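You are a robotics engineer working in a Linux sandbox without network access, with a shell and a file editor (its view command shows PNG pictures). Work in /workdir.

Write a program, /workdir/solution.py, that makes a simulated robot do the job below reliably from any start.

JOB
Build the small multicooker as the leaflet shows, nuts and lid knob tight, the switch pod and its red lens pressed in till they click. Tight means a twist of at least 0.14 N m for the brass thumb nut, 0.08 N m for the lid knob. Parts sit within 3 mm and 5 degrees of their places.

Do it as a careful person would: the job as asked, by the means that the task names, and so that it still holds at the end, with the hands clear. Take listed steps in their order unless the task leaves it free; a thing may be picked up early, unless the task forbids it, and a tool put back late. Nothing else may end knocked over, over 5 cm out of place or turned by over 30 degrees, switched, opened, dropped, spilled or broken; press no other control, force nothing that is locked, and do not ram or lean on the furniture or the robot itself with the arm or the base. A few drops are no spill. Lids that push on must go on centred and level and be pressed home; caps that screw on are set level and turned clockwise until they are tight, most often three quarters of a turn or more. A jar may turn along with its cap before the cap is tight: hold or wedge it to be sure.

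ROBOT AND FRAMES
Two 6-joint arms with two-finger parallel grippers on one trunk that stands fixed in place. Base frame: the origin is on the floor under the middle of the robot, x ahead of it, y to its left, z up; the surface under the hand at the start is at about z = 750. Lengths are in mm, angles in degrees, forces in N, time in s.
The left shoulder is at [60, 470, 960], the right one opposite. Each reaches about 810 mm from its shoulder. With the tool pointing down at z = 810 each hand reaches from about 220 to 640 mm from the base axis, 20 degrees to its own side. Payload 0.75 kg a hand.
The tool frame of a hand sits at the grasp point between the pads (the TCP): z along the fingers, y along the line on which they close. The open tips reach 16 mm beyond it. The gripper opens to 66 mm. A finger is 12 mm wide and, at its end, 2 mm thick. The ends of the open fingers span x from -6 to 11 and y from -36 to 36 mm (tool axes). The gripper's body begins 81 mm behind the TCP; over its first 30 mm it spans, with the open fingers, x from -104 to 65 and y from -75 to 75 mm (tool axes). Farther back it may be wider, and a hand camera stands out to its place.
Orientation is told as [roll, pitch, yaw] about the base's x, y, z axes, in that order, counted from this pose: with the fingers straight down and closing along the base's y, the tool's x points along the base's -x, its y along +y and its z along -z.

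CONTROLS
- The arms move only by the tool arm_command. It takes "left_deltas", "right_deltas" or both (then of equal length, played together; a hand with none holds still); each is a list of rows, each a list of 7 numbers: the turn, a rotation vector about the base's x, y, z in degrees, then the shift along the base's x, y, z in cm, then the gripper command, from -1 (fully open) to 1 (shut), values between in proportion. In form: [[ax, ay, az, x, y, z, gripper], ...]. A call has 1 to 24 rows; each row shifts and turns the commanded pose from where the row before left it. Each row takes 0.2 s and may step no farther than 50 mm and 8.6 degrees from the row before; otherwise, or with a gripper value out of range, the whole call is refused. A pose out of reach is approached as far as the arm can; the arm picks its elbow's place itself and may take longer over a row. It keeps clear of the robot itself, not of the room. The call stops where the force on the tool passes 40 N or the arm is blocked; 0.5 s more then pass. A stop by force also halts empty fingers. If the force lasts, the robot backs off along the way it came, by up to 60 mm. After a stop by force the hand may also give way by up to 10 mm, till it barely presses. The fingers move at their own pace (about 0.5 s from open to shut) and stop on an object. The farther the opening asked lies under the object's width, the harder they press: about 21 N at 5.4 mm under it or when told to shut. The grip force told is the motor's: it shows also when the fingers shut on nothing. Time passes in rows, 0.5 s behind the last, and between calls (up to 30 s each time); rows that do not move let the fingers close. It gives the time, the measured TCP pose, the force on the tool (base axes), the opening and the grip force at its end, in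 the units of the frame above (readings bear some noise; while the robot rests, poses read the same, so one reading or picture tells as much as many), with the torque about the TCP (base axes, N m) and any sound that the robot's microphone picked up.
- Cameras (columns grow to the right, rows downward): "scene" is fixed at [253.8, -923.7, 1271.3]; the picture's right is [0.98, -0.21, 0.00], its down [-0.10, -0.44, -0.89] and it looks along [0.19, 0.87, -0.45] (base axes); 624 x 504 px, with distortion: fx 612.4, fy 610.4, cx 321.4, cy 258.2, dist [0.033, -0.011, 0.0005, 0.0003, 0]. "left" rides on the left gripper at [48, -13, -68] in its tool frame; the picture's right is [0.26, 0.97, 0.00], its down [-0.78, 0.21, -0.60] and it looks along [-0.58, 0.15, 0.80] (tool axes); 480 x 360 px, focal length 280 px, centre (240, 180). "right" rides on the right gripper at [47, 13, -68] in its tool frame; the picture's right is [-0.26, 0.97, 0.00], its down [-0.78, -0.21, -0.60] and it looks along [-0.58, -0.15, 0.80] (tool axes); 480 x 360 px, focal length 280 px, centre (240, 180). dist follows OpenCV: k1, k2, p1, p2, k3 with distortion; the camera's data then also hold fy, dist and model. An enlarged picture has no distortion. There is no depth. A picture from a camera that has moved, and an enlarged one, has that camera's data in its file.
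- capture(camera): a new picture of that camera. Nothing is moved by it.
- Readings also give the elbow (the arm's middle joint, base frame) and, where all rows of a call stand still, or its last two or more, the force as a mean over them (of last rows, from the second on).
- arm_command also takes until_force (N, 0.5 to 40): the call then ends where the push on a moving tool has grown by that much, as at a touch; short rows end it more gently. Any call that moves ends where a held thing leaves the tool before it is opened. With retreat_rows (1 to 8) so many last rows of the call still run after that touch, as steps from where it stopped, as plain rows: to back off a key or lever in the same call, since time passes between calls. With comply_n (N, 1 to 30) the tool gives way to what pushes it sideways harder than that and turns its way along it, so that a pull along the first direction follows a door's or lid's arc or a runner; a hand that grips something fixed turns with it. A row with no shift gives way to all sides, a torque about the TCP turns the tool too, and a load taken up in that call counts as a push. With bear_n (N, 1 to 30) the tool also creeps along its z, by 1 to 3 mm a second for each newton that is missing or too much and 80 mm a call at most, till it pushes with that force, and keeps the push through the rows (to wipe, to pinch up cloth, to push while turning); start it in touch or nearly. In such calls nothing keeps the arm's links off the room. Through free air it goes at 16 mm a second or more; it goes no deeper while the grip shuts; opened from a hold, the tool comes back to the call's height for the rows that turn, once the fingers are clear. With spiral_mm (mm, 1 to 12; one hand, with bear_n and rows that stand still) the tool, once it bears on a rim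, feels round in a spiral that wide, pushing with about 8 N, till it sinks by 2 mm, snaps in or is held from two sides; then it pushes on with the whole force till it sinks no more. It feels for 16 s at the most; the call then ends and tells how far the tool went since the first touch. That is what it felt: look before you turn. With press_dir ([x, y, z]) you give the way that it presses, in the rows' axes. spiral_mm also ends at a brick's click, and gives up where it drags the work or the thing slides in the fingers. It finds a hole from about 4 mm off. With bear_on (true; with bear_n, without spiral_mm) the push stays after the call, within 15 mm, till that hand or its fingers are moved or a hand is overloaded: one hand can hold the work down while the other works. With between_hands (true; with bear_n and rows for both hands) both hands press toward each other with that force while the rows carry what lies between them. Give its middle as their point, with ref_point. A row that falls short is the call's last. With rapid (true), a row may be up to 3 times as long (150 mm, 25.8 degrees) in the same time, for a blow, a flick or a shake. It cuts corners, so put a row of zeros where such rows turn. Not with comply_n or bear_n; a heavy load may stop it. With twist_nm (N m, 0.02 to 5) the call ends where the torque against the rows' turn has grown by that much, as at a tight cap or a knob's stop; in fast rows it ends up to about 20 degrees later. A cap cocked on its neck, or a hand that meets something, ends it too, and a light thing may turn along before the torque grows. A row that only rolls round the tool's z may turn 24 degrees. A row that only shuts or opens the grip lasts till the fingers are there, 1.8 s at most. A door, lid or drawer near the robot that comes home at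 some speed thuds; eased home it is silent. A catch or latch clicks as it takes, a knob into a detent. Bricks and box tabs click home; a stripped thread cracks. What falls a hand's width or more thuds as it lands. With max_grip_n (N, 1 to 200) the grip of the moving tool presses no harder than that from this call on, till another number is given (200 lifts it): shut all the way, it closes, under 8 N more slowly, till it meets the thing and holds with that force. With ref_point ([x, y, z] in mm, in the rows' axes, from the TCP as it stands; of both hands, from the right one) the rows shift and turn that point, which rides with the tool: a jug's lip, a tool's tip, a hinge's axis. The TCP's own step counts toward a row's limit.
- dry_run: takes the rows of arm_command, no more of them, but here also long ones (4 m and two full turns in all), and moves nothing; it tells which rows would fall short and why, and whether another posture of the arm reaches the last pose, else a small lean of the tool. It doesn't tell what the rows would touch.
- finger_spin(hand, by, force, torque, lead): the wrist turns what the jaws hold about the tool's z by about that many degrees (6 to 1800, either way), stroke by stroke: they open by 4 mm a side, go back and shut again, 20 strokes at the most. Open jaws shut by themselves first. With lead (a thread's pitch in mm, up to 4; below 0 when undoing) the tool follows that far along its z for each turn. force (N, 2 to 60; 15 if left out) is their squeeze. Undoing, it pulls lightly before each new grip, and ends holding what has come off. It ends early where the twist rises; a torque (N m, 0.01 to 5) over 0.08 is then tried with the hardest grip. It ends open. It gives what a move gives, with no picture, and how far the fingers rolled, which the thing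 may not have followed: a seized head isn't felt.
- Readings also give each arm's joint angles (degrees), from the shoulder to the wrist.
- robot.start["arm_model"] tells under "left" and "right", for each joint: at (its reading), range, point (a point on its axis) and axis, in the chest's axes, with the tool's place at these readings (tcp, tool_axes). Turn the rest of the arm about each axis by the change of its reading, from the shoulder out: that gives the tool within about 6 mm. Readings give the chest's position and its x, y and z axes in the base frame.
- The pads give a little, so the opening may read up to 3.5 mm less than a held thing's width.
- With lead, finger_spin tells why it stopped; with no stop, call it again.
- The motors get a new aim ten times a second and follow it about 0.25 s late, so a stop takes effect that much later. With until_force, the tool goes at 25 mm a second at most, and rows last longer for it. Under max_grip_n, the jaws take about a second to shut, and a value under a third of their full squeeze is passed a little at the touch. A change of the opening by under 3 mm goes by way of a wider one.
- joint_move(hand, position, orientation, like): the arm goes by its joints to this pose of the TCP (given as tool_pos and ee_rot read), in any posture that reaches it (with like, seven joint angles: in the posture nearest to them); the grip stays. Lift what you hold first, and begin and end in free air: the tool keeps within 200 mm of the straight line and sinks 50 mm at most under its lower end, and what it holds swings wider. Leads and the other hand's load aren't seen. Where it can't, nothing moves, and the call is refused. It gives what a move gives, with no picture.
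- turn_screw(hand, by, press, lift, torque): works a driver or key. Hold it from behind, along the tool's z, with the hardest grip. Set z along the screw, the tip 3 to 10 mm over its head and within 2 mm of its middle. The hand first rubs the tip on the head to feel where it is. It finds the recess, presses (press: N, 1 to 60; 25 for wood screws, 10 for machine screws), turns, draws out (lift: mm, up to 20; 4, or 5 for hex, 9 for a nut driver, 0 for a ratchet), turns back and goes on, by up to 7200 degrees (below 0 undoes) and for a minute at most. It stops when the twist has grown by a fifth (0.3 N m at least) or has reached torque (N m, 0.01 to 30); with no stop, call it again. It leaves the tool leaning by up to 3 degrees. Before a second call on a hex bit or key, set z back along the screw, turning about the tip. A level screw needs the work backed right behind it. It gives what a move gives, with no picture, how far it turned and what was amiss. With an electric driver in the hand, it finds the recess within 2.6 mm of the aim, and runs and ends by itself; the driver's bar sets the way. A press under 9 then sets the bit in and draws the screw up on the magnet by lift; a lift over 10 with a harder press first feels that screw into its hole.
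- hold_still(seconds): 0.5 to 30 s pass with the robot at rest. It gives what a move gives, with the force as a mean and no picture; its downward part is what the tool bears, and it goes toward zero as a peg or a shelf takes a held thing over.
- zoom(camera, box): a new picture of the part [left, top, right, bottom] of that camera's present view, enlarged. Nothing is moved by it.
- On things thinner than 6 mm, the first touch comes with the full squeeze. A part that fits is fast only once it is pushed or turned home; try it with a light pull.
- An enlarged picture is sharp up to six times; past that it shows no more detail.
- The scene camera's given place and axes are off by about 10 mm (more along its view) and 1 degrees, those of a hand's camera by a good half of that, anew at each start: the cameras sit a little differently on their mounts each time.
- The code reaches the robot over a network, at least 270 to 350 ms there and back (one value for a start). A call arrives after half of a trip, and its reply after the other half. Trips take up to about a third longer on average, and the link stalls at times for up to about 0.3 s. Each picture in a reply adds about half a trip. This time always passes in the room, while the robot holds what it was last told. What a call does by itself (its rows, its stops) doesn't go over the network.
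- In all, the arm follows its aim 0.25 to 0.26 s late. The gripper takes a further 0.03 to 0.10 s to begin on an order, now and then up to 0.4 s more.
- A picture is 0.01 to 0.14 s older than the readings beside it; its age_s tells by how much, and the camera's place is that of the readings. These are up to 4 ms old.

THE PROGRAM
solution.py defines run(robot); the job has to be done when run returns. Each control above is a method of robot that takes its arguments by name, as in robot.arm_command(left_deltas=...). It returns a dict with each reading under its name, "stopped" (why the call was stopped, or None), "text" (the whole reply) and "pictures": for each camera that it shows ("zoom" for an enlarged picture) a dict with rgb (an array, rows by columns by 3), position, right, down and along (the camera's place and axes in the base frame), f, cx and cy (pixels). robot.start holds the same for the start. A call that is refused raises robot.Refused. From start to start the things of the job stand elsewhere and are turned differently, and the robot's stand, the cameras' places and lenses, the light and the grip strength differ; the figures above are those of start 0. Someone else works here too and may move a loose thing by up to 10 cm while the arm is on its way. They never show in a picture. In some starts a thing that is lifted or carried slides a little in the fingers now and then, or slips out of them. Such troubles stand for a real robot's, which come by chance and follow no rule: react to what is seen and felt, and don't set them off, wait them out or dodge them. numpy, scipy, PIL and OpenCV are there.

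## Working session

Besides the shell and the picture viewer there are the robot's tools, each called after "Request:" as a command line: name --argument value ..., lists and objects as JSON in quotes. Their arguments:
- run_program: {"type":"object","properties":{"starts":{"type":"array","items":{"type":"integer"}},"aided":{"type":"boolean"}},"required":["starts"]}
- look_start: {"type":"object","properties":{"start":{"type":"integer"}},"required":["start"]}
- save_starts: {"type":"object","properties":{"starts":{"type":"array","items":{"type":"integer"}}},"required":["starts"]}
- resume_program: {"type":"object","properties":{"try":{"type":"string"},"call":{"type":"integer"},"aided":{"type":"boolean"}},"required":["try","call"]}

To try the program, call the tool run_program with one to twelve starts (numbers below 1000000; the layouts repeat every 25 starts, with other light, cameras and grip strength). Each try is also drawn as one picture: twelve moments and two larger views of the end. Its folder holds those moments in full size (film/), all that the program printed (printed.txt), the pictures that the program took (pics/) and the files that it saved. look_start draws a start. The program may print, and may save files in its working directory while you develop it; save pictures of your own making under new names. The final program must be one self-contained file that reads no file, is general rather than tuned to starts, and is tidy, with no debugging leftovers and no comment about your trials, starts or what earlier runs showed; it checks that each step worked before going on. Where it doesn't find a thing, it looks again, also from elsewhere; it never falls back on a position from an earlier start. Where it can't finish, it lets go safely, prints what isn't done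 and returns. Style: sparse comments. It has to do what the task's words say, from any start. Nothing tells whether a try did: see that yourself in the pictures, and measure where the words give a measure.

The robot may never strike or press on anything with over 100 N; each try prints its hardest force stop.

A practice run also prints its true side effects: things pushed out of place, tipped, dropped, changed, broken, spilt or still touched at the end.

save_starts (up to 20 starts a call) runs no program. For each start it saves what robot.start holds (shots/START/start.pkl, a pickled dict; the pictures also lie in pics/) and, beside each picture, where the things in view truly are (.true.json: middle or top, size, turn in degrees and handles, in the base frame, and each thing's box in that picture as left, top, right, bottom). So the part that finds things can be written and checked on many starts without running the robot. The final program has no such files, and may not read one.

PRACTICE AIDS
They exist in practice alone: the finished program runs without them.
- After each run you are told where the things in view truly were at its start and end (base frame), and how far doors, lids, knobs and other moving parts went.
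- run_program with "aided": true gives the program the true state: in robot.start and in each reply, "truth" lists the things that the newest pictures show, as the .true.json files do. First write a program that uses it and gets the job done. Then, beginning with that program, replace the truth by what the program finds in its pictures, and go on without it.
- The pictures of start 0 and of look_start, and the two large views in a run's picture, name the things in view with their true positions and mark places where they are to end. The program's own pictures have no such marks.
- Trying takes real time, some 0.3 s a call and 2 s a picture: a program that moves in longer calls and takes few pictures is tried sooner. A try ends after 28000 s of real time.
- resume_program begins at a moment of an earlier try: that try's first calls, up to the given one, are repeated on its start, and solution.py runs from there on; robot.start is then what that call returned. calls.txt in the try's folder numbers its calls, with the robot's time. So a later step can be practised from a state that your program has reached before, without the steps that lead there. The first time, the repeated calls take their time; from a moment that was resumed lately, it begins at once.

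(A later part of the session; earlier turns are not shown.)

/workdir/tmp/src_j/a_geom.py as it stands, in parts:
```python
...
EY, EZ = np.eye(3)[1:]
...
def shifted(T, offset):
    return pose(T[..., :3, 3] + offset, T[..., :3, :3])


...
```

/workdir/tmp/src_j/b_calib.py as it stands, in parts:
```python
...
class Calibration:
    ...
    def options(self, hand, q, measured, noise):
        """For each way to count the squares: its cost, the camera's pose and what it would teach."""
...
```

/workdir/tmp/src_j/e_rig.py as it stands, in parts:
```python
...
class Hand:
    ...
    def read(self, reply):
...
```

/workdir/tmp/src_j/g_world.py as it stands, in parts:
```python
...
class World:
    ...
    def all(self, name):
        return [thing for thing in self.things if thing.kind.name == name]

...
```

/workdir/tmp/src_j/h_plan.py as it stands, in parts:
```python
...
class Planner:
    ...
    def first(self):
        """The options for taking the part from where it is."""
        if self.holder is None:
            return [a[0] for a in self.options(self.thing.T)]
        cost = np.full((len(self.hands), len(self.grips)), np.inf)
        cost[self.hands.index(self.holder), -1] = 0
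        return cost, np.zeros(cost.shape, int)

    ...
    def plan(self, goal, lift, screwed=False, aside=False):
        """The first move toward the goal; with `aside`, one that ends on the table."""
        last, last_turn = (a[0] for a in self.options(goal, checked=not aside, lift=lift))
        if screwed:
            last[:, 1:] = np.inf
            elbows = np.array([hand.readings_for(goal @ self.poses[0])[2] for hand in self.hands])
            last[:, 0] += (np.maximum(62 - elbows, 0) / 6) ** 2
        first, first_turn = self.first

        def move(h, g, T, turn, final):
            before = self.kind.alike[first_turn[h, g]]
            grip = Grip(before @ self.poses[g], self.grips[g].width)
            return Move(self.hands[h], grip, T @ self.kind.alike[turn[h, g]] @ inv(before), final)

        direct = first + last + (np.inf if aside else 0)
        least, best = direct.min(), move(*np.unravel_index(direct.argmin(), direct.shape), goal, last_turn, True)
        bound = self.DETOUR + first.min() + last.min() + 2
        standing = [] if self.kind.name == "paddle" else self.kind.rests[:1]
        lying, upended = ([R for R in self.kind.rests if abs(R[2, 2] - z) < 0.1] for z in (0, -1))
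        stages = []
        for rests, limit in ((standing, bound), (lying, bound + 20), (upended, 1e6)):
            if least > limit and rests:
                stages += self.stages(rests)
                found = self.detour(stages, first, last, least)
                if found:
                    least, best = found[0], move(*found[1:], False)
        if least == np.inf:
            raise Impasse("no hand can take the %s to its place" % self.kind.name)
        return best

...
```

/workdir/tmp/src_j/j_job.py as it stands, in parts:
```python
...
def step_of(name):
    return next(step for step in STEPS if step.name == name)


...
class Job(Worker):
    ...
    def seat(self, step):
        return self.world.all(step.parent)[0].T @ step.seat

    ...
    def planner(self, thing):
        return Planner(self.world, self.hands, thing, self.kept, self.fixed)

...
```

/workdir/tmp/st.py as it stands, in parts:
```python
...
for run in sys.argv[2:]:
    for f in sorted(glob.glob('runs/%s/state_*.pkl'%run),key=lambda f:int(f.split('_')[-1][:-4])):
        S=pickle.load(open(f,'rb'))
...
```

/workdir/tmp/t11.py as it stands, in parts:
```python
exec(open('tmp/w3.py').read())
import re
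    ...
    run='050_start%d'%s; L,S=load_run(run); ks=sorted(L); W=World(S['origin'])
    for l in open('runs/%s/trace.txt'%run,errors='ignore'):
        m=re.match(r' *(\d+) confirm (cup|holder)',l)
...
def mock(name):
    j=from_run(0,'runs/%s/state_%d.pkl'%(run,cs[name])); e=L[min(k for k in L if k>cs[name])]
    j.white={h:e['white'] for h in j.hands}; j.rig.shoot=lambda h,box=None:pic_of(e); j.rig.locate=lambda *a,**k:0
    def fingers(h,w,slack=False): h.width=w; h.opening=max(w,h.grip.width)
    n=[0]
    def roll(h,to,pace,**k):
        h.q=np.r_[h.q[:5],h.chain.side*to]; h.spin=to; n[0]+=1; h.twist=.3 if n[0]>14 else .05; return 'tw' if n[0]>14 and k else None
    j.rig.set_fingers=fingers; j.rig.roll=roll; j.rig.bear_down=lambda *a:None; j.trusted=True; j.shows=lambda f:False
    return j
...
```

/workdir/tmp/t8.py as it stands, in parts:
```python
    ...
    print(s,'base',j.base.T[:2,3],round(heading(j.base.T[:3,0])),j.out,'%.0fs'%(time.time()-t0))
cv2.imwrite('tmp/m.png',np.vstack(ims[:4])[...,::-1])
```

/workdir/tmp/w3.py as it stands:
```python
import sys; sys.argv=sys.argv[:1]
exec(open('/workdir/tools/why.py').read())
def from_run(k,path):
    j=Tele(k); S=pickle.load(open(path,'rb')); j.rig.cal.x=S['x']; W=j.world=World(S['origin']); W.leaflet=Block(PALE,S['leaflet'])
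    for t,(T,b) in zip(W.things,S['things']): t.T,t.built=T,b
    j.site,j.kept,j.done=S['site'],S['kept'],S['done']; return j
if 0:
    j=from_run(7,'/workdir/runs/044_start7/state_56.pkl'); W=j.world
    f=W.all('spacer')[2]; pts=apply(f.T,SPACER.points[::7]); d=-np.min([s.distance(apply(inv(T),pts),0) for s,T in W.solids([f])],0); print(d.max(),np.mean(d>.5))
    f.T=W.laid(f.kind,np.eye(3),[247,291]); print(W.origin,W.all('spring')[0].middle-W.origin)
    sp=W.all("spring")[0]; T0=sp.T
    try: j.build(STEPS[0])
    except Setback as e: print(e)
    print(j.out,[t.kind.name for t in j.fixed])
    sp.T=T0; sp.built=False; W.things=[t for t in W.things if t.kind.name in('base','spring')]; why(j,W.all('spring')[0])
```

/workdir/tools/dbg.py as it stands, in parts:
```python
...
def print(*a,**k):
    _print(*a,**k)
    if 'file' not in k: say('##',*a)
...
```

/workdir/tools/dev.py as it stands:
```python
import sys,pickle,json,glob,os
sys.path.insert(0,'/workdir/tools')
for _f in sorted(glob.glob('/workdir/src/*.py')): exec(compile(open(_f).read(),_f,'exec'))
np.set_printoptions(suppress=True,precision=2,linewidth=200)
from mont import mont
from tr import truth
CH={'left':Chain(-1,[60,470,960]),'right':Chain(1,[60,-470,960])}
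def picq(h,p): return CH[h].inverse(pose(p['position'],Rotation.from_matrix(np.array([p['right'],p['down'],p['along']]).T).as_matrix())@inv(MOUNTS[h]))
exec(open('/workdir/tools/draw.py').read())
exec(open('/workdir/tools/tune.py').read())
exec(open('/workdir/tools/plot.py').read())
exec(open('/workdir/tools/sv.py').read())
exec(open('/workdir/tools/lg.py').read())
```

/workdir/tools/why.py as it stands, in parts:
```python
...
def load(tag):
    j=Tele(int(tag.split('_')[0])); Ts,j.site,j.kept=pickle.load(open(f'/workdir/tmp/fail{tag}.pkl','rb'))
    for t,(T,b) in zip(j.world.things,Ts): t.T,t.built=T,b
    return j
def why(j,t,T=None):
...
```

Request:
run_program --starts '[126,130,132,133,134,136,137,139,141,143,145,149]'

```text
start 126: the program ran to its end; ended at 2123 s after 1087 calls; force stops 0; side effects: none; picture: runs/051_start126/film.png
truly, at the start (base frame, mm): ceramic spacer middle [293.0, -115.0, 757.0], turned 77.0 degrees; ceramic spacer middle [298.0, 87.0, 757.0], turned -76.0 degrees; ceramic spacer middle [418.0, 103.0, 769.0], turned -144.0 degrees; coil spring middle [299.0, 162.0, 761.0], turned 85.0 degrees; heating plate middle [457.0, 385.0, 769.0], turned -115.0 degrees; round thermostat middle [496.0, 135.0, 774.0], turned 164.0 degrees; cooker shell middle [649.0, 217.0, 806.0], turned 94.0 degrees; small black pot middle [590.0, -225.0, 800.0], turned -90.0 degrees; steel lid middle [410.0, -397.0, 782.0], turned 14.0 degrees; drip cup middle [719.0, -365.0, 768.0], turned -57.0 degrees; paddle holder middle [652.0, -449.0, 785.0], turned -15.0 degrees; rice paddle middle [643.0, -21.0, 829.0], turned -90.0 degrees; brass thumb nut middle [344.0, 104.0, 771.0], turned -52.0 degrees; brass thumb nut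 middle [327.0, 18.0, 771.0], turned 28.0 degrees; brass thumb nut middle [545.0, -403.0, 771.0], turned -168.0 degrees; switch pod middle [698.0, -121.0, 773.0], turned 89.0 degrees
truly, at the end (base frame, mm): heating plate middle [402.0, -139.0, 803.0], turned 124.0 degrees; cooker shell middle [414.0, -131.0, 826.0], turned -117.0 degrees; small black pot middle [414.0, -131.0, 848.0], turned -122.0 degrees; steel lid middle [414.0, -131.0, 900.0], turned -9.0 degrees; drip cup middle [459.0, -41.0, 832.0], turned -118.0 degrees; paddle holder middle [652.0, -449.0, 785.0], turned -15.0 degrees; brass thumb nut middle [409.0, -66.0, 810.0], turned -160.0 degrees; switch pod middle [313.0, -82.0, 797.0], turned -117.0 degrees; pilot lens middle [316.0, -84.0, 825.0], turned 152.0 degrees; lid knob middle [414.0, -131.0, 925.0], turned -116.0 degrees
Setback: the spring cannot be found
Setback: the lens has slid in the fingers
Setback: the lens has slid in the fingers
Setback: the lens has slid in the fingers
Setback: stopped in row 7 (right hand): the held thing left the tool; the commanded pose is now the measured one
Setback: the lid has slid in the fingers
Setback: no hand can take the cup to its place
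Setback: no hand can take the holder to its place
Setback: no hand can take the holder to its place
Setback: no hand can take the holder to its place
Setback: no hand can take the holder to its place
Setback: no hand can take the holder to its place
Setback: no hand can take the holder to its place
Setback: no hand can take the holder to its place
Setback: no hand can take the holder to its place
Setback: no hand can take the holder to its place
Setback: no hand can take the holder to its place
Setback: no hand can take the holder to its place
Setback: no hand can take the holder to its place
Setback: no hand can take the holder to its place
Setback: no hand can take the holder to its place
Not done: no hand can take the holder to its place
done 16 calls 1087 t=2122 cpu=152 wall=3845

start 130: the program ran to its end; ended at 2184 s after 1271 calls; force stops 0; side effects: none; picture: runs/051_start130/film.png
truly, at the start (base frame, mm): ceramic spacer middle [434.0, 323.0, 769.0], turned 23.0 degrees; ceramic spacer middle [331.0, 131.0, 769.0], turned -147.0 degrees; ceramic spacer middle [578.0, 194.0, 769.0], turned 45.0 degrees; coil spring middle [503.0, 206.0, 770.0], turned -47.0 degrees; heating plate middle [398.0, 430.0, 769.0], turned -90.0 degrees; round thermostat middle [697.0, 198.0, 762.0], turned 122.0 degrees; cooker shell middle [637.0, 359.0, 806.0], turned 83.0 degrees; small black pot middle [590.0, -125.0, 800.0], turned -90.0 degrees; steel lid middle [408.0, -373.0, 781.0], turned 95.0 degrees; drip cup middle [711.0, -344.0, 768.0], turned 8.0 degrees; paddle holder middle [408.0, -207.0, 785.0], turned 67.0 degrees; rice paddle middle [643.0, 79.0, 829.0], turned -90.0 degrees; brass thumb nut middle [294.0, -97.0, 759.0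], turned 126.0 degrees; brass thumb nut middle [482.0, -171.0, 771.0], turned 47.0 degrees; brass thumb nut middle [540.0, -247.0, 771.0], turned -16.0 degrees; switch pod middle [617.0, -410.0, 773.0], turned -141.0 degrees
truly, at the end (base frame, mm): cooker shell middle [438.0, 131.0, 826.0], turned -82.0 degrees; small black pot middle [439.0, 128.0, 848.0], turned -23.0 degrees; steel lid middle [439.0, 129.0, 900.0], turned -146.0 degrees; paddle holder middle [454.0, 29.0, 837.0], turned 98.0 degrees; rice paddle middle [452.0, 30.0, 885.0], turned -173.0 degrees; switch pod middle [329.0, 112.0, 797.0], turned -82.0 degrees; pilot lens middle [333.0, 112.0, 825.0], turned -10.0 degrees; lid knob middle [439.0, 129.0, 925.0], turned -56.0 degrees
Setback: the spring has slid in the fingers
Setback: stopped in row 12 (left hand): the held thing left the tool; the commanded pose is now the measured one
Setback: the shell does not go in
Setback: the pod does not go in
Setback: the fingers missed the lens
Setback: stopped in row 12 (right hand): the held thing left the tool; the commanded pose is now the measured one
done 18 calls 1271 t=2184 cpu=110 wall=4216

start 132: the program ran to its end; ended at 2005 s after 1100 calls; force stops 0; side effects: none; picture: runs/051_start132/film.png
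truly, at the start (base frame, mm): ceramic spacer middle [250.0, 291.0, 757.0], turned -32.0 degrees; ceramic spacer middle [614.0, 57.0, 769.0], turned 59.0 degrees; ceramic spacer middle [651.0, 37.0, 757.0], turned -139.0 degrees; heating plate middle [370.0, 265.0, 769.0], turned 140.0 degrees; round thermostat middle [387.0, 64.0, 774.0], turned 83.0 degrees; cooker shell middle [587.0, 226.0, 806.0], turned 97.0 degrees; small black pot middle [551.0, -259.0, 800.0], turned 87.0 degrees; steel lid middle [375.0, -523.0, 781.0], turned 137.0 degrees; drip cup middle [637.0, -533.0, 768.0], turned -177.0 degrees; paddle holder middle [524.0, -400.0, 785.0], turned -32.0 degrees; rice paddle middle [593.0, -71.0, 829.0], turned -90.0 degrees; brass thumb nut middle [446.0, -281.0, 771.0], turned -99.0 degrees; brass thumb nut middle [653.0, -316.0, 759.0], turned -94.0 degrees; brass thumb nut middle [250.0, -244.0, 760.0], turned -88.0 degrees; switch pod middle [615.0, -415.0, 785.0], turned -77.0 degrees; pilot lens middle [411.0, -261.0, 772.0], turned -68.0 degrees
truly, at the end (base frame, mm): cooker shell middle [392.0, -106.0, 826.0], turned -99.0 degrees; small black pot middle [393.0, -107.0, 848.0], turned 109.0 degrees; steel lid middle [393.0, -108.0, 900.0], turned 170.0 degrees; paddle holder middle [376.0, -209.0, 837.0], turned 82.0 degrees; rice paddle middle [376.0, -209.0, 885.0], turned -6.0 degrees; switch pod middle [281.0, -92.0, 797.0], turned -98.0 degrees; pilot lens middle [285.0, -93.0, 825.0], turned -138.0 degrees; lid knob middle [393.0, -108.0, 925.0], turned 79.0 degrees
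Setback: the fingers do not get round the nut
Setback: the nut is upside down
Setback: stopped in row 8 (right hand): the held thing left the tool; the commanded pose is now the measured one
Setback: the nut is upside down
done 18 calls 1100 t=2005 cpu=129 wall=3605

start 133: the program ran to its end; ended at 2974 s after 1428 calls; force stops 0; side effects: none; picture: runs/051_start133/film.png
truly, at the start (base frame, mm): ceramic spacer middle [307.0, -158.0, 757.0], turned -90.0 degrees; ceramic spacer middle [303.0, 39.0, 757.0], turned 28.0 degrees; ceramic spacer middle [307.0, -10.0, 757.0], turned 115.0 degrees; coil spring middle [653.0, -49.0, 770.0], turned -1.0 degrees; heating plate middle [361.0, 320.0, 769.0], turned 72.0 degrees; round thermostat middle [545.0, 99.0, 774.0], turned -27.0 degrees; cooker shell middle [621.0, 246.0, 806.0], turned -180.0 degrees; small black pot middle [644.0, -320.0, 800.0], turned -5.0 degrees; steel lid middle [375.0, -517.0, 782.0], turned 20.0 degrees; drip cup middle [518.0, -549.0, 780.0], turned -101.0 degrees; paddle holder middle [703.0, -480.0, 779.0], turned 114.0 degrees; rice paddle middle [643.0, -121.0, 829.0], turned -90.0 degrees; brass thumb nut middle [341.0, -93.0, 771.0], turned -17.0 degrees; brass thumb nut middle [573.0, -450.0, 771.0], turned 36.0 degrees; brass thumb nut middle [455.0, -377.0, 771.0], turned 47.0 degrees; switch pod middle [724.0, -196.0, 773.0], turned 24.0 degrees
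truly, at the end (base frame, mm): ceramic spacer middle [443.0, -97.0, 789.0], turned -163.0 degrees; heating plate middle [431.0, -170.0, 803.0], turned 120.0 degrees; cooker shell middle [442.0, -186.0, 833.0], turned -122.0 degrees; small black pot middle [443.0, -201.0, 850.0], turned 49.0 degrees; steel lid middle [443.0, -209.0, 901.0], turned 151.0 degrees; drip cup middle [493.0, -108.0, 869.0], turned -122.0 degrees; paddle holder middle [389.0, -275.0, 811.0], turned -122.0 degrees; rice paddle middle [427.0, -313.0, 779.0], turned -108.0 degrees; brass thumb nut middle [444.0, -97.0, 810.0], turned -62.0 degrees; brass thumb nut middle [386.0, -196.0, 810.0], turned -108.0 degrees; switch pod middle [348.0, -105.0, 801.0], turned -119.0 degrees; pilot lens middle [348.0, -112.0, 829.0], turned -11.0 degrees; lid knob middle [443.0, -212.0, 926.0], turned 95.0 degrees
Setback: the spring has slid in the fingers
Setback: the spring has slid in the fingers
The pod is on its seat, but was not heard to click.
Setback: the lid has slid in the fingers
Setback: the cup has slid in the fingers
Setback: no hand can take the holder to its place
Setback: the cooker is not where it was
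Setback: the base cannot be found
Setback: the base cannot be found
Setback: the base cannot be found
done 17 calls 1428 t=2974 cpu=427 wall=5406

start 134: the program ran to its end; ended at 1774 s after 1004 calls; force stops 0; side effects: none; picture: runs/051_start134/film.png
truly, at the start (base frame, mm): ceramic spacer middle [513.0, 270.0, 769.0], turned -113.0 degrees; ceramic spacer middle [352.0, -9.0, 757.0], turned 27.0 degrees; ceramic spacer middle [360.0, -130.0, 757.0], turned 176.0 degrees; coil spring middle [341.0, 296.0, 758.0], turned -162.0 degrees; heating plate middle [423.0, 437.0, 769.0], turned 174.0 degrees; round thermostat middle [665.0, -34.0, 774.0], turned 18.0 degrees; cooker shell middle [702.0, 392.0, 806.0], turned -165.0 degrees; small black pot middle [657.0, -176.0, 800.0], turned -169.0 degrees; steel lid middle [459.0, -361.0, 782.0], turned -87.0 degrees; drip cup middle [645.0, -362.0, 780.0], turned 92.0 degrees; paddle holder middle [695.0, -408.0, 785.0], turned 12.0 degrees; rice paddle middle [693.0, 29.0, 829.0], turned -90.0 degrees; brass thumb nut middle [398.0, -231.0, 771.0], turned 43.0 degrees; brass thumb nut middle [347.0, -176.0, 759.0], turned 176.0 degrees; brass thumb nut middle [354.0, -232.0, 759.0], turned -62.0 degrees; switch pod middle [607.0, -448.0, 773.0], turned -75.0 degrees
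truly, at the end (base frame, mm): cooker shell middle [464.0, -162.0, 826.0], turned -122.0 degrees; small black pot middle [463.0, -165.0, 848.0], turned -168.0 degrees; steel lid middle [462.0, -165.0, 900.0], turned 0.0 degrees; paddle holder middle [408.0, -251.0, 837.0], turned 58.0 degrees; rice paddle middle [694.0, 29.0, 829.0], turned -90.0 degrees; switch pod middle [368.0, -105.0, 797.0], turned -122.0 degrees; pilot lens middle [371.0, -107.0, 825.0], turned 12.0 degrees; lid knob middle [462.0, -165.0, 925.0], turned -10.0 degrees
Setback: the fingers do not get round the plate
Setback: no hand can take the pod to its place
Setback: no hand can take the pod to its place
Setback: no hand can take the pod to its place
Setback: no hand can take the pod to its place
Setback: no hand can take the pod to its place
Setback: no hand can take the pod to its place
Setback: no hand can take the pod to its place
Setback: no hand can take the paddle to its place
Setback: no hand can take the paddle to its place
Setback: no hand can take the paddle to its place
Setback: no hand can take the paddle to its place
Setback: no hand can take the paddle to its place
Setback: no hand can take the paddle to its place
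Setback: no hand can take the paddle to its place
Setback: no hand can take the paddle to its place
Setback: no hand can take the paddle to its place
Setback: no hand can take the paddle to its place
Setback: no hand can take the paddle to its place
Setback: no hand can take the paddle to its place
Setback: no hand can take the paddle to its place
Setback: no hand can take the paddle to its place
Not done: no hand can take the paddle to its place
done 17 calls 1004 t=1774 cpu=100 wall=3292

start 136: the program ran to its end; ended at 1763 s after 924 calls; force stops 1, the hardest at 40 N; side effects: none; picture: runs/051_start136/film.png
truly, at the start (base frame, mm): ceramic spacer middle [236.0, -43.0, 769.0], turned -152.0 degrees; ceramic spacer middle [196.0, -128.0, 757.0], turned -80.0 degrees; ceramic spacer middle [375.0, -264.0, 769.0], turned 97.0 degrees; coil spring middle [207.0, -90.0, 758.0], turned -161.0 degrees; heating plate middle [281.0, 252.0, 769.0], turned -144.0 degrees; round thermostat middle [632.0, -116.0, 762.0], turned -145.0 degrees; cooker shell middle [519.0, 150.0, 806.0], turned -95.0 degrees; small black pot middle [490.0, -325.0, 800.0], turned -90.0 degrees; steel lid middle [305.0, -475.0, 782.0], turned -90.0 degrees; drip cup middle [472.0, -602.0, 762.0], turned 117.0 degrees; paddle holder middle [411.0, -439.0, 785.0], turned -173.0 degrees; rice paddle middle [543.0, -121.0, 829.0], turned -90.0 degrees; brass thumb nut middle [244.0, -265.0, 771.0], turned -41.0 degrees; brass thumb nut middle [291.0, -6.0, 771.0], turned -97.0 degrees; brass thumb nut middle [489.0, -471.0, 771.0], turned 68.0 degrees; switch pod middle [616.0, -350.0, 773.0], turned 72.0 degrees
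truly, at the end (base frame, mm): cooker shell middle [345.0, -131.0, 826.0], turned -98.0 degrees; small black pot middle [346.0, -132.0, 848.0], turned -71.0 degrees; steel lid middle [346.0, -132.0, 900.0], turned -55.0 degrees; drip cup middle [360.0, -31.0, 832.0], turned 82.0 degrees; paddle holder middle [331.0, -234.0, 837.0], turned -98.0 degrees; rice paddle middle [330.0, -232.0, 885.0], turned 170.0 degrees; switch pod middle [234.0, -119.0, 797.0], turned -98.0 degrees; pilot lens middle [237.0, -120.0, 825.0], turned 38.0 degrees; lid knob middle [346.0, -132.0, 925.0], turned 22.0 degrees
Setback: stopped in row 2 (left hand): the force on the tool passed its limit at 40 N (the readings are from after the stop); the commanded pose is now the measured one
Setback: stopped in row 9 (left hand): the held thing left the tool; the commanded pose is now the measured one
Setback: the shell is not on its seat
done 18 calls 924 t=1762 cpu=132 wall=3505

start 137: the program ran to its end; ended at 1854 s after 1028 calls; force stops 0; side effects: none; picture: runs/051_start137/film.png
truly, at the start (base frame, mm): ceramic spacer middle [605.0, 173.0, 769.0], turned -169.0 degrees; ceramic spacer middle [508.0, 272.0, 769.0], turned 28.0 degrees; ceramic spacer middle [381.0, 77.0, 769.0], turned -115.0 degrees; coil spring middle [354.0, 247.0, 758.0], turned -61.0 degrees; heating plate middle [420.0, 442.0, 769.0], turned -113.0 degrees; round thermostat middle [423.0, 246.0, 774.0], turned 25.0 degrees; cooker shell middle [685.0, 398.0, 806.0], turned -111.0 degrees; small black pot middle [640.0, -175.0, 800.0], turned -90.0 degrees; steel lid middle [433.0, -424.0, 780.0], turned -28.0 degrees; drip cup middle [763.0, -291.0, 762.0], turned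 2.0 degrees; paddle holder middle [608.0, -432.0, 773.0], turned -95.0 degrees; rice paddle middle [693.0, 29.0, 829.0], turned -90.0 degrees; brass thumb nut middle [373.0, -255.0, 771.0], turned -154.0 degrees; brass thumb nut middle [371.0, -25.0, 771.0], turned 11.0 degrees; brass thumb nut middle [376.0, -155.0, 771.0], turned 72.0 degrees; switch pod middle [533.0, -136.0, 785.0], turned -98.0 degrees
truly, at the end (base frame, mm): cooker shell middle [463.0, -149.0, 826.0], turned -115.0 degrees; small black pot middle [464.0, -150.0, 848.0], turned -108.0 degrees; steel lid middle [463.0, -150.0, 900.0], turned 18.0 degrees; drip cup middle [763.0, -291.0, 762.0], turned 2.0 degrees; paddle holder middle [608.0, -432.0, 773.0], turned -95.0 degrees; rice paddle middle [694.0, 29.0, 829.0], turned -90.0 degrees; switch pod middle [360.0, -105.0, 797.0], turned -115.0 degrees; pilot lens middle [363.0, -107.0, 825.0], turned -2.0 degrees
Setback: the shell has slid in the fingers
Setback: the shell has slid in the fingers
Setback: the shell is not on its seat
Setback: the fingers missed the pod
Setback: the fingers do not get round the lens
Setback: no hand can take the cup to its place
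Setback: no hand can take the cup to its place
Setback: no hand can take the cup to its place
Setback: no hand can take the cup to its place
Setback: no hand can take the cup to its place
Setback: no hand can take the cup to its place
Setback: no hand can take the cup to its place
Setback: no hand can take the cup to its place
Setback: no hand can take the cup to its place
Setback: no hand can take the cup to its place
Setback: no hand can take the cup to its place
Setback: no hand can take the cup to its place
Setback: no hand can take the cup to its place
Setback: no hand can take the cup to its place
Not done: no hand can take the cup to its place
done 15 calls 1028 t=1854 cpu=106 wall=3489

start 139: the program ran to its end; ended at 2120 s after 969 calls; force stops 0; side effects: none; picture: runs/051_start139/film.png
truly, at the start (base frame, mm): ceramic spacer middle [232.0, 42.0, 769.0], turned -160.0 degrees; ceramic spacer middle [305.0, 158.0, 769.0], turned -4.0 degrees; ceramic spacer middle [453.0, -11.0, 769.0], turned 101.0 degrees; coil spring middle [488.0, 30.0, 770.0], turned -29.0 degrees; heating plate middle [274.0, 261.0, 769.0], turned 94.0 degrees; round thermostat middle [232.0, -116.0, 774.0], turned 95.0 degrees; cooker shell middle [519.0, 209.0, 806.0], turned 58.0 degrees; small black pot middle [536.0, -318.0, 800.0], turned 10.0 degrees; steel lid middle [296.0, -527.0, 782.0], turned 106.0 degrees; drip cup middle [365.0, -340.0, 780.0], turned 115.0 degrees; paddle holder middle [419.0, -525.0, 785.0], turned -1.0 degrees; rice paddle middle [543.0, -121.0, 829.0], turned -90.0 degrees; brass thumb nut middle [318.0, -275.0, 771.0], turned -48.0 degrees; brass thumb nut middle [462.0, -517.0, 771.0], turned 78.0 degrees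; brass thumb nut middle [478.0, -456.0, 771.0], turned 178.0 degrees; switch pod middle [599.0, -582.0, 773.0], turned 50.0 degrees
truly, at the end (base frame, mm): cooker shell middle [383.0, -132.0, 826.0], turned -90.0 degrees; small black pot middle [536.0, -318.0, 800.0], turned 10.0 degrees; steel lid middle [296.0, -527.0, 782.0], turned 106.0 degrees; drip cup middle [365.0, -340.0, 780.0], turned 115.0 degrees; paddle holder middle [419.0, -525.0, 785.0], turned -1.0 degrees; rice paddle middle [544.0, -120.0, 829.0], turned -90.0 degrees; switch pod middle [637.0, -673.0, 766.0], turned 103.0 degrees; pilot lens middle [202.0, -178.0, 760.0], turned 75.0 degrees
Setback: the fingers missed the spring
Setback: the fingers do not get round the pod
Setback: stopped in row 10 (right hand): the held thing left the tool; the commanded pose is now the measured one
Setback: the pod cannot be found
Setback: the pod cannot be found
Setback: the pod cannot be found
Not done: the pod cannot be found
done 10 calls 969 t=2119 cpu=395 wall=3876

start 141: the program ran to its end; ended at 1680 s after 931 calls; force stops 0; side effects: rc paddle is still touched; picture: runs/051_start141/film.png
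truly, at the start (base frame, mm): ceramic spacer middle [307.0, 153.0, 757.0], turned 88.0 degrees; ceramic spacer middle [468.0, -129.0, 769.0], turned -148.0 degrees; ceramic spacer middle [484.0, 104.0, 769.0], turned -45.0 degrees; coil spring middle [463.0, 231.0, 770.0], turned -31.0 degrees; heating plate middle [372.0, 370.0, 769.0], turned -127.0 degrees; round thermostat middle [576.0, 111.0, 774.0], turned 169.0 degrees; cooker shell middle [585.0, 282.0, 806.0], turned -90.0 degrees; small black pot middle [642.0, -206.0, 800.0], turned -10.0 degrees; steel lid middle [371.0, -471.0, 779.0], turned 5.0 degrees; drip cup middle [601.0, -506.0, 768.0], turned -41.0 degrees; paddle holder middle [414.0, -233.0, 785.0], turned 171.0 degrees; rice paddle middle [643.0, -21.0, 829.0], turned -90.0 degrees; brass thumb nut middle [302.0, -132.0, 759.0], turned 139.0 degrees; brass thumb nut middle [352.0, -151.0, 771.0], turned 127.0 degrees; brass thumb nut middle [448.0, -356.0, 771.0], turned 80.0 degrees; switch pod middle [546.0, -436.0, 785.0], turned 79.0 degrees
truly, at the end (base frame, mm): cooker shell middle [424.0, -109.0, 826.0], turned -107.0 degrees; small black pot middle [425.0, -110.0, 848.0], turned 8.0 degrees; steel lid middle [424.0, -110.0, 900.0], turned 64.0 degrees; drip cup middle [452.0, -13.0, 832.0], turned 73.0 degrees; paddle holder middle [393.0, -208.0, 837.0], turned -106.0 degrees; rice paddle middle [394.0, -214.0, 966.0], turned -36.0 degrees; switch pod middle [316.0, -79.0, 797.0], turned -106.0 degrees; pilot lens middle [319.0, -80.0, 825.0], turned 60.0 degrees; lid knob middle [424.0, -110.0, 925.0], turned 130.0 degrees; cooker base middle [402.0, -105.0, 785.0], turned -107.0 degrees; cooker kit board middle [500.0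, -20.0, 769.0], turned -90.0 degrees
Setback: the shell is not on its seat
Setback: the paddle has slid in the fingers
Setback: the paddle has slid in the fingers
Setback: the paddle has slid in the fingers
Setback: no hand can take the paddle to its place
Setback: no hand can take the paddle to its place
Setback: no hand can take the paddle to its place
Setback: no hand can take the paddle to its place
Setback: no hand can take the paddle to its place
Setback: no hand can take the paddle to its place
Setback: no hand can take the paddle to its place
Setback: no hand can take the paddle to its place
Setback: no hand can take the paddle to its place
Setback: no hand can take the paddle to its place
Setback: no hand can take the paddle to its place
Not done: no hand can take the paddle to its place
Setback: no hand can take the paddle to its place
Setback: no hand can take the paddle to its place
Setback: no hand can take the paddle to its place
Setback: no hand can take the paddle to its place
Setback: no hand can take the paddle to its place
Setback: no hand can take the paddle to its place
Setback: no hand can take the paddle to its place
Setback: no hand can take the paddle to its place
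done 17 calls 931 t=1680 cpu=139 wall=3291

start 143: the program ran to its end; ended at 2245 s after 1199 calls; force stops 0; side effects: none; picture: runs/051_start143/film.png
truly, at the start (base frame, mm): ceramic spacer middle [294.0, 58.0, 769.0], turned -154.0 degrees; ceramic spacer middle [247.0, -121.0, 757.0], turned -52.0 degrees; ceramic spacer middle [243.0, 209.0, 757.0], turned -166.0 degrees; coil spring middle [609.0, -12.0, 770.0], turned -142.0 degrees; heating plate middle [356.0, 306.0, 769.0], turned 111.0 degrees; round thermostat middle [355.0, -1.0, 774.0], turned -86.0 degrees; cooker shell middle [591.0, 242.0, 806.0], turned -172.0 degrees; small black pot middle [566.0, -318.0, 800.0], turned -121.0 degrees; steel lid middle [401.0, -532.0, 782.0], turned 96.0 degrees; drip cup middle [440.0, -333.0, 780.0], turned 174.0 degrees; paddle holder middle [525.0, -466.0, 785.0], turned 47.0 degrees; rice paddle middle [593.0, -121.0, 829.0], turned -90.0 degrees; brass thumb nut middle [252.0, -174.0, 760.0], turned 90.0 degrees; brass thumb nut middle [241.0, -234.0, 759.0], turned -161.0 degrees; brass thumb nut middle [339.0, -346.0, 771.0], turned -150.0 degrees; switch pod middle [581.0, -597.0, 773.0], turned -21.0 degrees
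truly, at the end (base frame, mm): ceramic spacer middle [374.0, -66.0, 789.0], turned -40.0 degrees; heating plate middle [369.0, -140.0, 803.0], turned 126.0 degrees; round thermostat middle [379.0, -133.0, 798.0], turned -140.0 degrees; cooker shell middle [382.0, -130.0, 826.0], turned -114.0 degrees; small black pot middle [381.0, -131.0, 848.0], turned -83.0 degrees; steel lid middle [381.0, -132.0, 900.0], turned -78.0 degrees; paddle holder middle [339.0, -226.0, 837.0], turned 65.0 degrees; rice paddle middle [338.0, -227.0, 885.0], turned -27.0 degrees; brass thumb nut middle [441.0, -158.0, 810.0], turned 35.0 degrees; brass thumb nut middle [373.0, -66.0, 810.0], turned 132.0 degrees; switch pod middle [278.0, -87.0, 797.0], turned -114.0 degrees; pilot lens middle [282.0, -88.0, 825.0], turned -102.0 degrees; lid knob middle [381.0, -132.0, 925.0], turned 81.0 degrees
Setback: the base does not get to its place
Setback: the nut is upside down
Setback: no hand can take the holder to its place
done 18 calls 1199 t=2244 cpu=149 wall=4028

start 145: the program ran to its end; ended at 1573 s after 876 calls; force stops 0; side effects: none; picture: runs/051_start145/film.png
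truly, at the start (base frame, mm): ceramic spacer middle [417.0, 18.0, 769.0], turned 76.0 degrees; ceramic spacer middle [272.0, -264.0, 769.0], turned 131.0 degrees; coil spring middle [542.0, 28.0, 770.0], turned -60.0 degrees; heating plate middle [335.0, 281.0, 769.0], turned -97.0 degrees; round thermostat middle [442.0, 74.0, 774.0], turned -12.0 degrees; cooker shell middle [551.0, 271.0, 806.0], turned 63.0 degrees; small black pot middle [540.0, -325.0, 800.0], turned -90.0 degrees; steel lid middle [355.0, -475.0, 782.0], turned -90.0 degrees; drip cup middle [655.0, -296.0, 768.0], turned 61.0 degrees; paddle holder middle [674.0, -526.0, 758.0], turned -16.0 degrees; rice paddle middle [593.0, -121.0, 829.0], turned -90.0 degrees; brass thumb nut middle [554.0, -55.0, 771.0], turned -179.0 degrees; brass thumb nut middle [485.0, -454.0, 771.0], turned 147.0 degrees; brass thumb nut middle [405.0, -375.0, 771.0], turned -85.0 degrees; switch pod middle [614.0, -589.0, 773.0], turned 86.0 degrees; pilot lens middle [461.0, -544.0, 772.0], turned 64.0 degrees
truly, at the end (base frame, mm): heating plate middle [372.0, -158.0, 803.0], turned 145.0 degrees; cooker shell middle [381.0, -145.0, 826.0], turned -96.0 degrees; small black pot middle [383.0, -146.0, 848.0], turned -69.0 degrees; steel lid middle [382.0, -147.0, 900.0], turned -35.0 degrees; paddle holder middle [674.0, -526.0, 758.0], turned -16.0 degrees; rice paddle middle [594.0, -121.0, 829.0], turned -90.0 degrees; switch pod middle [270.0, -137.0, 797.0], turned -96.0 degrees; pilot lens middle [273.0, -138.0, 825.0], turned 46.0 degrees; lid knob middle [382.0, -147.0, 925.0], turned 161.0 degrees
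Setback: the fingers do not get round the shell
Setback: the pod has slid in the fingers
Setback: no hand can take the cup to its place
Setback: no hand can take the holder to its place
Setback: no hand can take the holder to its place
Setback: no hand can take the holder to its place
Setback: no hand can take the holder to its place
Setback: no hand can take the holder to its place
Setback: no hand can take the holder to its place
Setback: no hand can take the holder to its place
Setback: no hand can take the holder to its place
Setback: no hand can take the holder to its place
Setback: no hand can take the holder to its place
Setback: no hand can take the holder to its place
Setback: no hand can take the holder to its place
Setback: no hand can take the holder to its place
Setback: no hand can take the holder to its place
Not done: no hand can take the holder to its place
done 16 calls 876 t=1573 cpu=93 wall=3062

start 149: the program ran to its end; ended at 534 s after 305 calls; force stops 0; side effects: none; picture: runs/051_start149/film.png
truly, at the start (base frame, mm): ceramic spacer middle [259.0, 69.0, 757.0], turned -149.0 degrees; ceramic spacer middle [287.0, 32.0, 769.0], turned -22.0 degrees; ceramic spacer middle [242.0, 15.0, 757.0], turned 18.0 degrees; coil spring middle [253.0, -54.0, 758.0], turned -62.0 degrees; heating plate middle [326.0, 318.0, 769.0], turned -6.0 degrees; round thermostat middle [249.0, 204.0, 761.0], turned -80.0 degrees; cooker shell middle [548.0, 198.0, 806.0], turned 119.0 degrees; small black pot middle [540.0, -275.0, 800.0], turned -90.0 degrees; steel lid middle [313.0, -416.0, 782.0], turned 91.0 degrees; drip cup middle [659.0, -267.0, 768.0], turned -151.0 degrees; paddle holder middle [626.0, -387.0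, 785.0], turned -52.0 degrees; rice paddle middle [593.0, -71.0, 829.0], turned -90.0 degrees; brass thumb nut middle [376.0, -212.0, 771.0], turned -66.0 degrees; brass thumb nut middle [494.0, -404.0, 771.0], turned 150.0 degrees; brass thumb nut middle [475.0, -458.0, 771.0], turned -155.0 degrees; switch pod middle [696.0, -368.0, 773.0], turned 132.0 degrees
truly, at the end (base frame, mm): ceramic spacer middle [477.0, -110.0, 789.0], turned -73.0 degrees; ceramic spacer middle [384.0, -43.0, 789.0], turned 86.0 degrees; coil spring middle [411.0, -104.0, 790.0], turned 69.0 degrees; heating plate middle [406.0, -92.0, 803.0], turned 25.0 degrees; round thermostat middle [249.0, 204.0, 761.0], turned -80.0 degrees; cooker shell middle [548.0, 198.0, 806.0], turned 119.0 degrees; small black pot middle [540.0, -275.0, 800.0], turned -90.0 degrees; steel lid middle [313.0, -416.0, 782.0], turned 91.0 degrees; rice paddle middle [593.0, -71.0, 829.0], turned -90.0 degrees; brass thumb nut middle [477.0, -109.0, 810.0], turned -55.0 degrees; brass thumb nut middle [408.0, -46.0, 792.0], turned 93.0 degrees; brass thumb nut middle [475.0, -458.0, 771.0], turned -155.0 degrees; switch pod middle [696.0, -368.0, 773.0], turned 132.0 degrees; pilot lens middle [558.0, -153.0, 772.0], turned 24.0 degrees; lid knob middle [254.0, -197.0, 762.0], turned -127.0 degrees
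Setback: the fingers missed the nut
Setback: no hand can take the nut to its place
Setback: no hand can take the nut to its place
Setback: no hand can take the nut to its place
Setback: no hand can take the nut to its place
Setback: no hand can take the nut to its place
Setback: no hand can take the nut to its place
Setback: no hand can take the nut to its place
Setback: no hand can take the nut to its place
Setback: no hand can take the nut to its place
Setback: no hand can take the nut to its place
Setback: no hand can take the nut to its place
Setback: no hand can take the nut to its place
Setback: no hand can take the nut to its place
Not done: no hand can take the nut to its place
done 6 calls 305 t=533 cpu=54 wall=995
```

```bash
cd /workdir && cat > tmp/t12.py <<'EOF'
import sys; A=sys.argv[1:]
exec(open('tmp/w3.py').read())
def at(s,name,which=0):
    run='051_start%d'%s; cs=[]; hit=False
    for l in open('runs/%s/trace.txt'%run,errors='ignore'):
        if '=====' in l: c=int(l.split()[0])
        if 'no hand can take the %s'%name in l: cs.append(int(l.split()[0]))
    c=cs[which]; fs=sorted(int(f.split('_')[-1][:-4]) for f in glob.glob('runs/%s/state_*.pkl'%run))
    c=max(f for f in fs if f<=c); j=from_run(0,'runs/%s/state_%d.pkl'%(run,c))
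    for t in j.world.things:
        if t.T is None:
            for f in fs[::-1]:
                T=pickle.load(open('runs/%s/state_%d.pkl'%(run,f),'rb'))['things'][j.world.things.index(t)][0] if f<c else None
                if T is not None: t.T=T; break
    return j,c
CASES=[(126,'holder'),(134,'pod'),(134,'paddle'),(137,'cup'),(145,'holder'),(126,'cup'),(145,'cup'),(143,'holder')]
if not A:
  ims=[]
  for s,name in CASES:
    j,c=at(s,name); t=j.world.all(name)[0]; st=step_of(name); p=j.planner(t); g=shifted(j.seat(st),st.free*EZ)
    last=p.options(g,lift=st.entry-st.free+12)[0][0]
    print('--',s,c,name,t.middle,'first',p.first[0].min(1),'last',last.min(1))
    if p.first[0].min()>60: why(j,t)
    if last.min()>60: why(j,t,g)
    ims.append(top(j.world,j.site,tag='%d %s'%(s,name)))
  cv2.imwrite('tmp/m.png',np.vstack([np.hstack(ims[i:i+2]) for i in (0,2,4)])[...,::-1])
EOF
python tmp/t12.py
```

```text
-- 126 1058 holder [ 654.5 -449.6  784.9] first [inf inf] last [inf  0.]
holder [ 654.5 -449.6  784.9] tilt 178 d [1095, 594] front 744.0 cost inf
   room -93.4 right tilt 92 elbow 99 hover ok True stage 0 ball [ -98.   11. -111.   22.] table
   room -104.4 right tilt 92 elbow 97 hover ok True stage 0 ball [ -98.   11. -111.   22.] table
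-- 134 654 pod [811.2 171.9 770.5] first [inf inf] last [4.5 0.3]
pod [811.2 171.9 770.5] tilt 90 d [813, 971] front 847.0 cost inf
-- 134 1001 paddle [692.4  28.1 827.3] first [inf inf] last [inf  0.]
paddle [692.4  28.1 827.3] tilt 10 d [763, 810] front 847.0 cost inf
-- 137 953 cup [ 762.7 -292.2  762.1] first [inf 9.7] last [inf 9.9]
-- 145 836 holder [ 675.  -521.7  758.1] first [inf inf] last [inf  0.]
holder [ 675.  -521.7  758.1] tilt 88 d [1145, 598] front 685.0 cost inf
-- 126 989 cup [ 721.5 -364.7  768.1] first [inf inf] last [30.1  3.9]
cup [ 721.5 -364.7  768.1] tilt 178 d [1065, 669] front 744.0 cost inf
-- 145 771 cup [ 655.2 -292.2  769.4] first [inf inf] last [1.5 0. ]
cup [ 655.2 -292.2  769.4] tilt 177 d [967, 622] front 685.0 cost inf
   room -45.3 right tilt 87 elbow 72 hover ok True stage 0 ball [ 51.  13. -79.  19.] table
-- 143 1153 holder [ 521.5 -467.7  786.6] first [inf inf] last [inf  0.]
holder [ 521.5 -467.7  786.6] tilt 179 d [1046, 462] front 650.0 cost inf
   room -33.3 right tilt 90 elbow 111 hover ok True stage 0 ball [ 51. -13. -79.  19.] table
   room -44.3 right tilt 90 elbow 110 hover ok True stage 0 ball [ 51. -13. -79.  19.] table
   room -88.8 right tilt 90 elbow 110 hover ok True stage 0 ball [ -98.   11. -111.   22.] table
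   room -99.1 right tilt 89 elbow 112 hover ok True stage 0 ball [ -98.   11. -111.   22.] table
```

View /workdir/tmp/m.png

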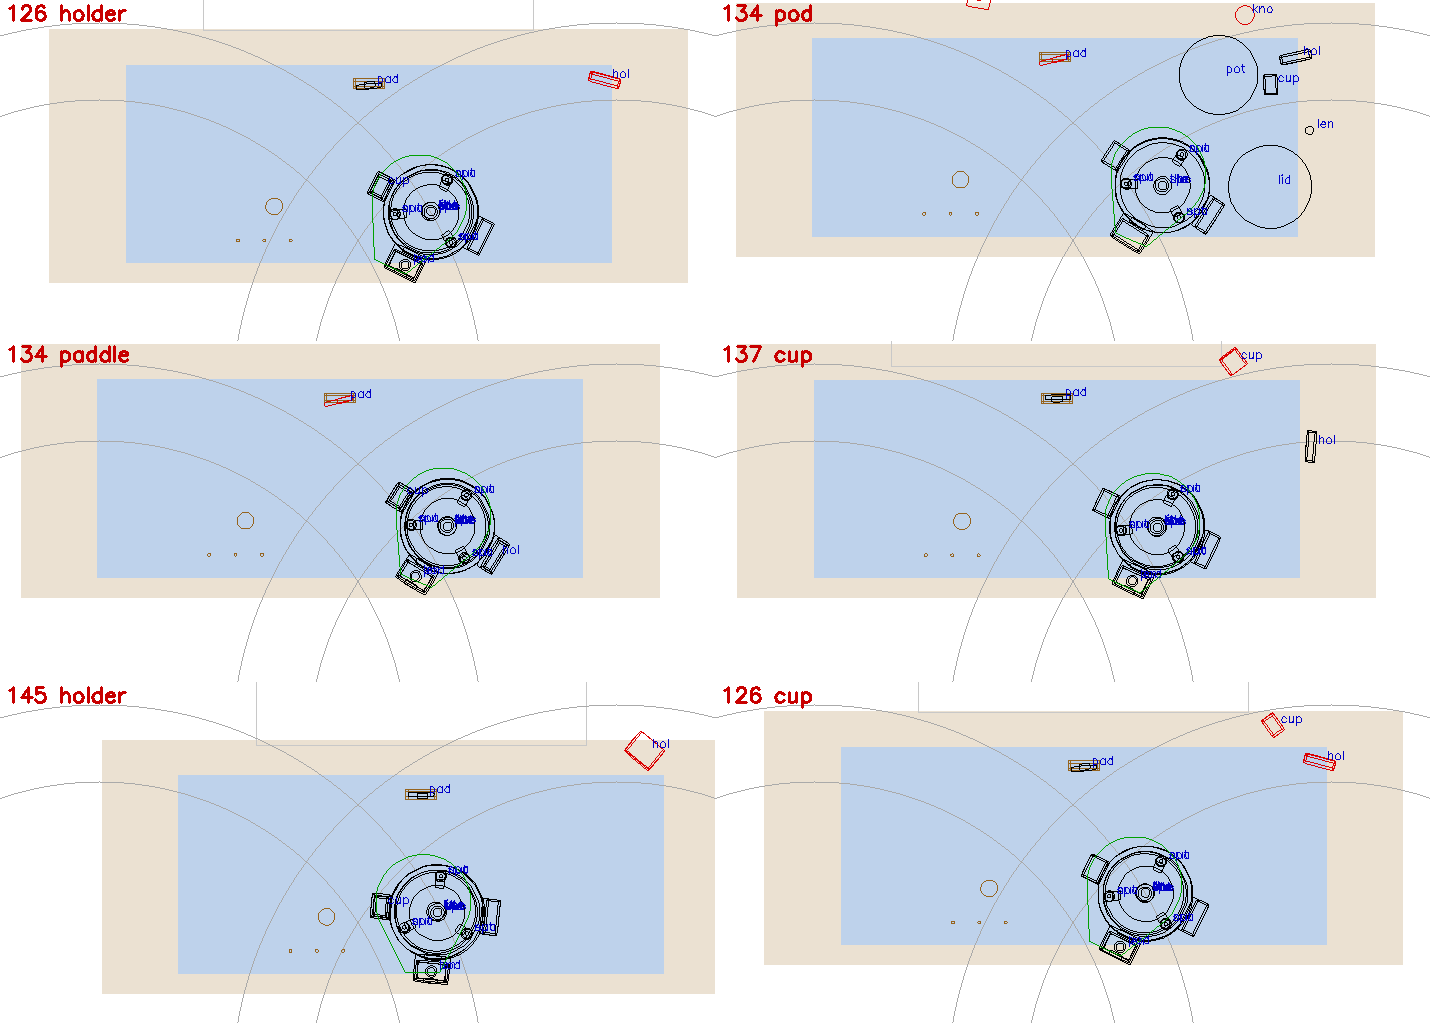

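```bash
cd /workdir && awk '$1>=1058' runs/051_start126/trace.txt | grep -a "found\|travel" | head -12 | cut -c1-120; awk '$1>=989 && $1<1010' runs/051_start126/trace.txt | grep -a "found\|confirm"| cut -c1-120;  awk '$1>=1153 && $1<1175' runs/051_start143/trace.txt | grep -a "found\|confirm"| cut -c1-120; awk '$1>=836' runs/051_start145/trace.txt | grep -a "found\|confirm"| head -3| cut -c1-120; awk '$1>=953' runs/051_start137/trace.txt | grep -a "found\|confirm"| head -4| cut -c1-120; grep -a "found" runs/051_start126/trace.txt | head -3 | cut -c1-900; cat tools/show2.py; cat shots/1/pics/*scene.true.json | python -c "
import json,sys
d=json.load(sys.stdin)
for t in (d if isinstance(d,list) else d.get('things',d)): print({k:t[k] for k in t if k in('name','centre','middle','tilt','yaw','size')})" | grep -i "cup\|holder"
```

```text
1059 travel right [ 571. -434.  939.] err [ 0.1 -0.3 -0.5  0.6 -3.6 -0.4]
1060 found [('holder', 655, -450, 785, 178)]
1061 travel right [ 571. -434.  939.] err [-0.2 -0.1  0.6 -0.2  2.7  1.1]
1062 found [('holder', 655, -450, 785, 178)]
1063 travel right [ 571. -434.  939.] err [ 0.  -0.2  0.1  0.6  0.8  0.7]
1064 found [('holder', 654, -450, 785, 178)]
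1065 travel right [ 571. -434.  939.] err [-0.   0.4  0.  -1.8  0.5 -3.3]
1066 found [('holder', 654, -450, 785, 178)]
1067 travel right [ 571. -434.  939.] err [ 0.  -0.   0.  -0.1  0.6 -1.7]
1068 found [('holder', 654, -450, 785, 178)]
1069 travel right [ 571. -434.  939.] err [ 0.2 -0.6 -0.   1.4  0.9  3.4]
1070 found [('holder', 655, -450, 785, 178)]
 994 found [('cup', 722, -366, 768, 94)]
 998 confirm cup True [ 1.   4.5  0.1 -1.3  0.2 -0.7] tilt 91 drift [ 0.2 -0.1 -0.1  1.1  1.2  0.6]
1155 found [('holder', 521, -468, 785, 1)]
1158 confirm holder True [ 0.6 -0.2 -0.5  0.3  0.9 -0. ] tilt 0 drift [ 0.1  0.1  0.   1.8  1.6 -1.1]
 838 found [('holder', 675, -522, 759, 88)]
 840 found [('holder', 675, -522, 758, 91)]
 843 confirm holder False [-114.4 -136.6   -0.9  -34.3   29.8    0.7] tilt 91 drift [ 0.1  0.1 -0.1 -1.   0.1 -0.5]
 953 confirm cup False [ 105.7 -143.8    1.2  -29.4  -21.    -3. ] tilt 91 drift [0. 0. 0. 0. 0. 0.]
 959 found [('cup', 763, -292, 762, 94)]
 963 confirm cup False [ 105.9 -142.6    0.   -31.3  -21.8   -5. ] tilt 88 drift [0. 0. 0. 0. 0. 0.]
 969 found [('cup', 763, -292, 761, 88)]
 127 ## Setback: the spring cannot be found
 163 found [('base', 497, -21, 784, 0), ('shell', 651, 219, 806, 0), ('pot', 592, -225, 798, 1), ('lid', 413, -397, 782, 0), ('plate', 447, 390, 768, 1), ('paddle', 645, -21, 827, 2), ('holder', 654, -450, 785, 178), ('pod', 698, -122, 772, 0), ('cup', 721, -365, 768, 178), ('knob', 436, -238, 774, 0), ('thermostat', 498, 134, 774, 0), ('nut', 547, -404, 771, 0), ('nut', 331, 17, 771, 11), ('nut', 346, 103, 771, 0), ('lens', 290, -330, 761, 0), ('spring', 301, 162, 762, 90), ('spacer', 300, 86, 757, 0), ('spacer', 296, -115, 757, 0), ('spacer', 420, 102, 769, 0)]
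 878 found [('lid', 410, -397, 782, 0)]
# show2.py RUN:call ... 
exec(open('/workdir/tools/dev.py').read())
ims=[];R={}
for arg in sys.argv[1:]:
    if ':' in arg: run,a=arg.split(':')
    else: a=arg
    if run not in R: R[run]=load_run(run)
    L,S=R[run]; ks=sorted(L)
    k=max(j for j in ks if j<=int(a.rstrip("rb"))); e=L[k]; nx=[L[j] for j in ks if j>k and L[j]['things'] and norm(gap(L[j]['camera'],e['camera']))>1e-3]
    it=[] if a.endswith('r') else items_of(e,None if a.endswith('b') else nx[0] if nx else dict(things=[t for t,_ in S['things']],held=None))
    ims.append(label(overlay(view_of(e),it,k=1),run[9:]+':%d'%k))
tile(ims,min(3,len(ims)))
{'name': 'drip cup', 'centre': [719.0, -365.0, 768.0], 'size': [24.0, 36.0, 36.0], 'yaw': -57.0, 'tilt': 0}
{'name': 'paddle holder', 'centre': [652.0, -449.0, 785.0], 'size': [16.0, 56.0, 46.0], 'yaw': -15.0, 'tilt': 0}
```

```bash
cd /workdir && python tools/show2.py 051_start126:1060r 1060 994r 998r 051_start145:838r 838 843r 843 051_start137:953r 959r 959 963
```

```text
(no output)
```

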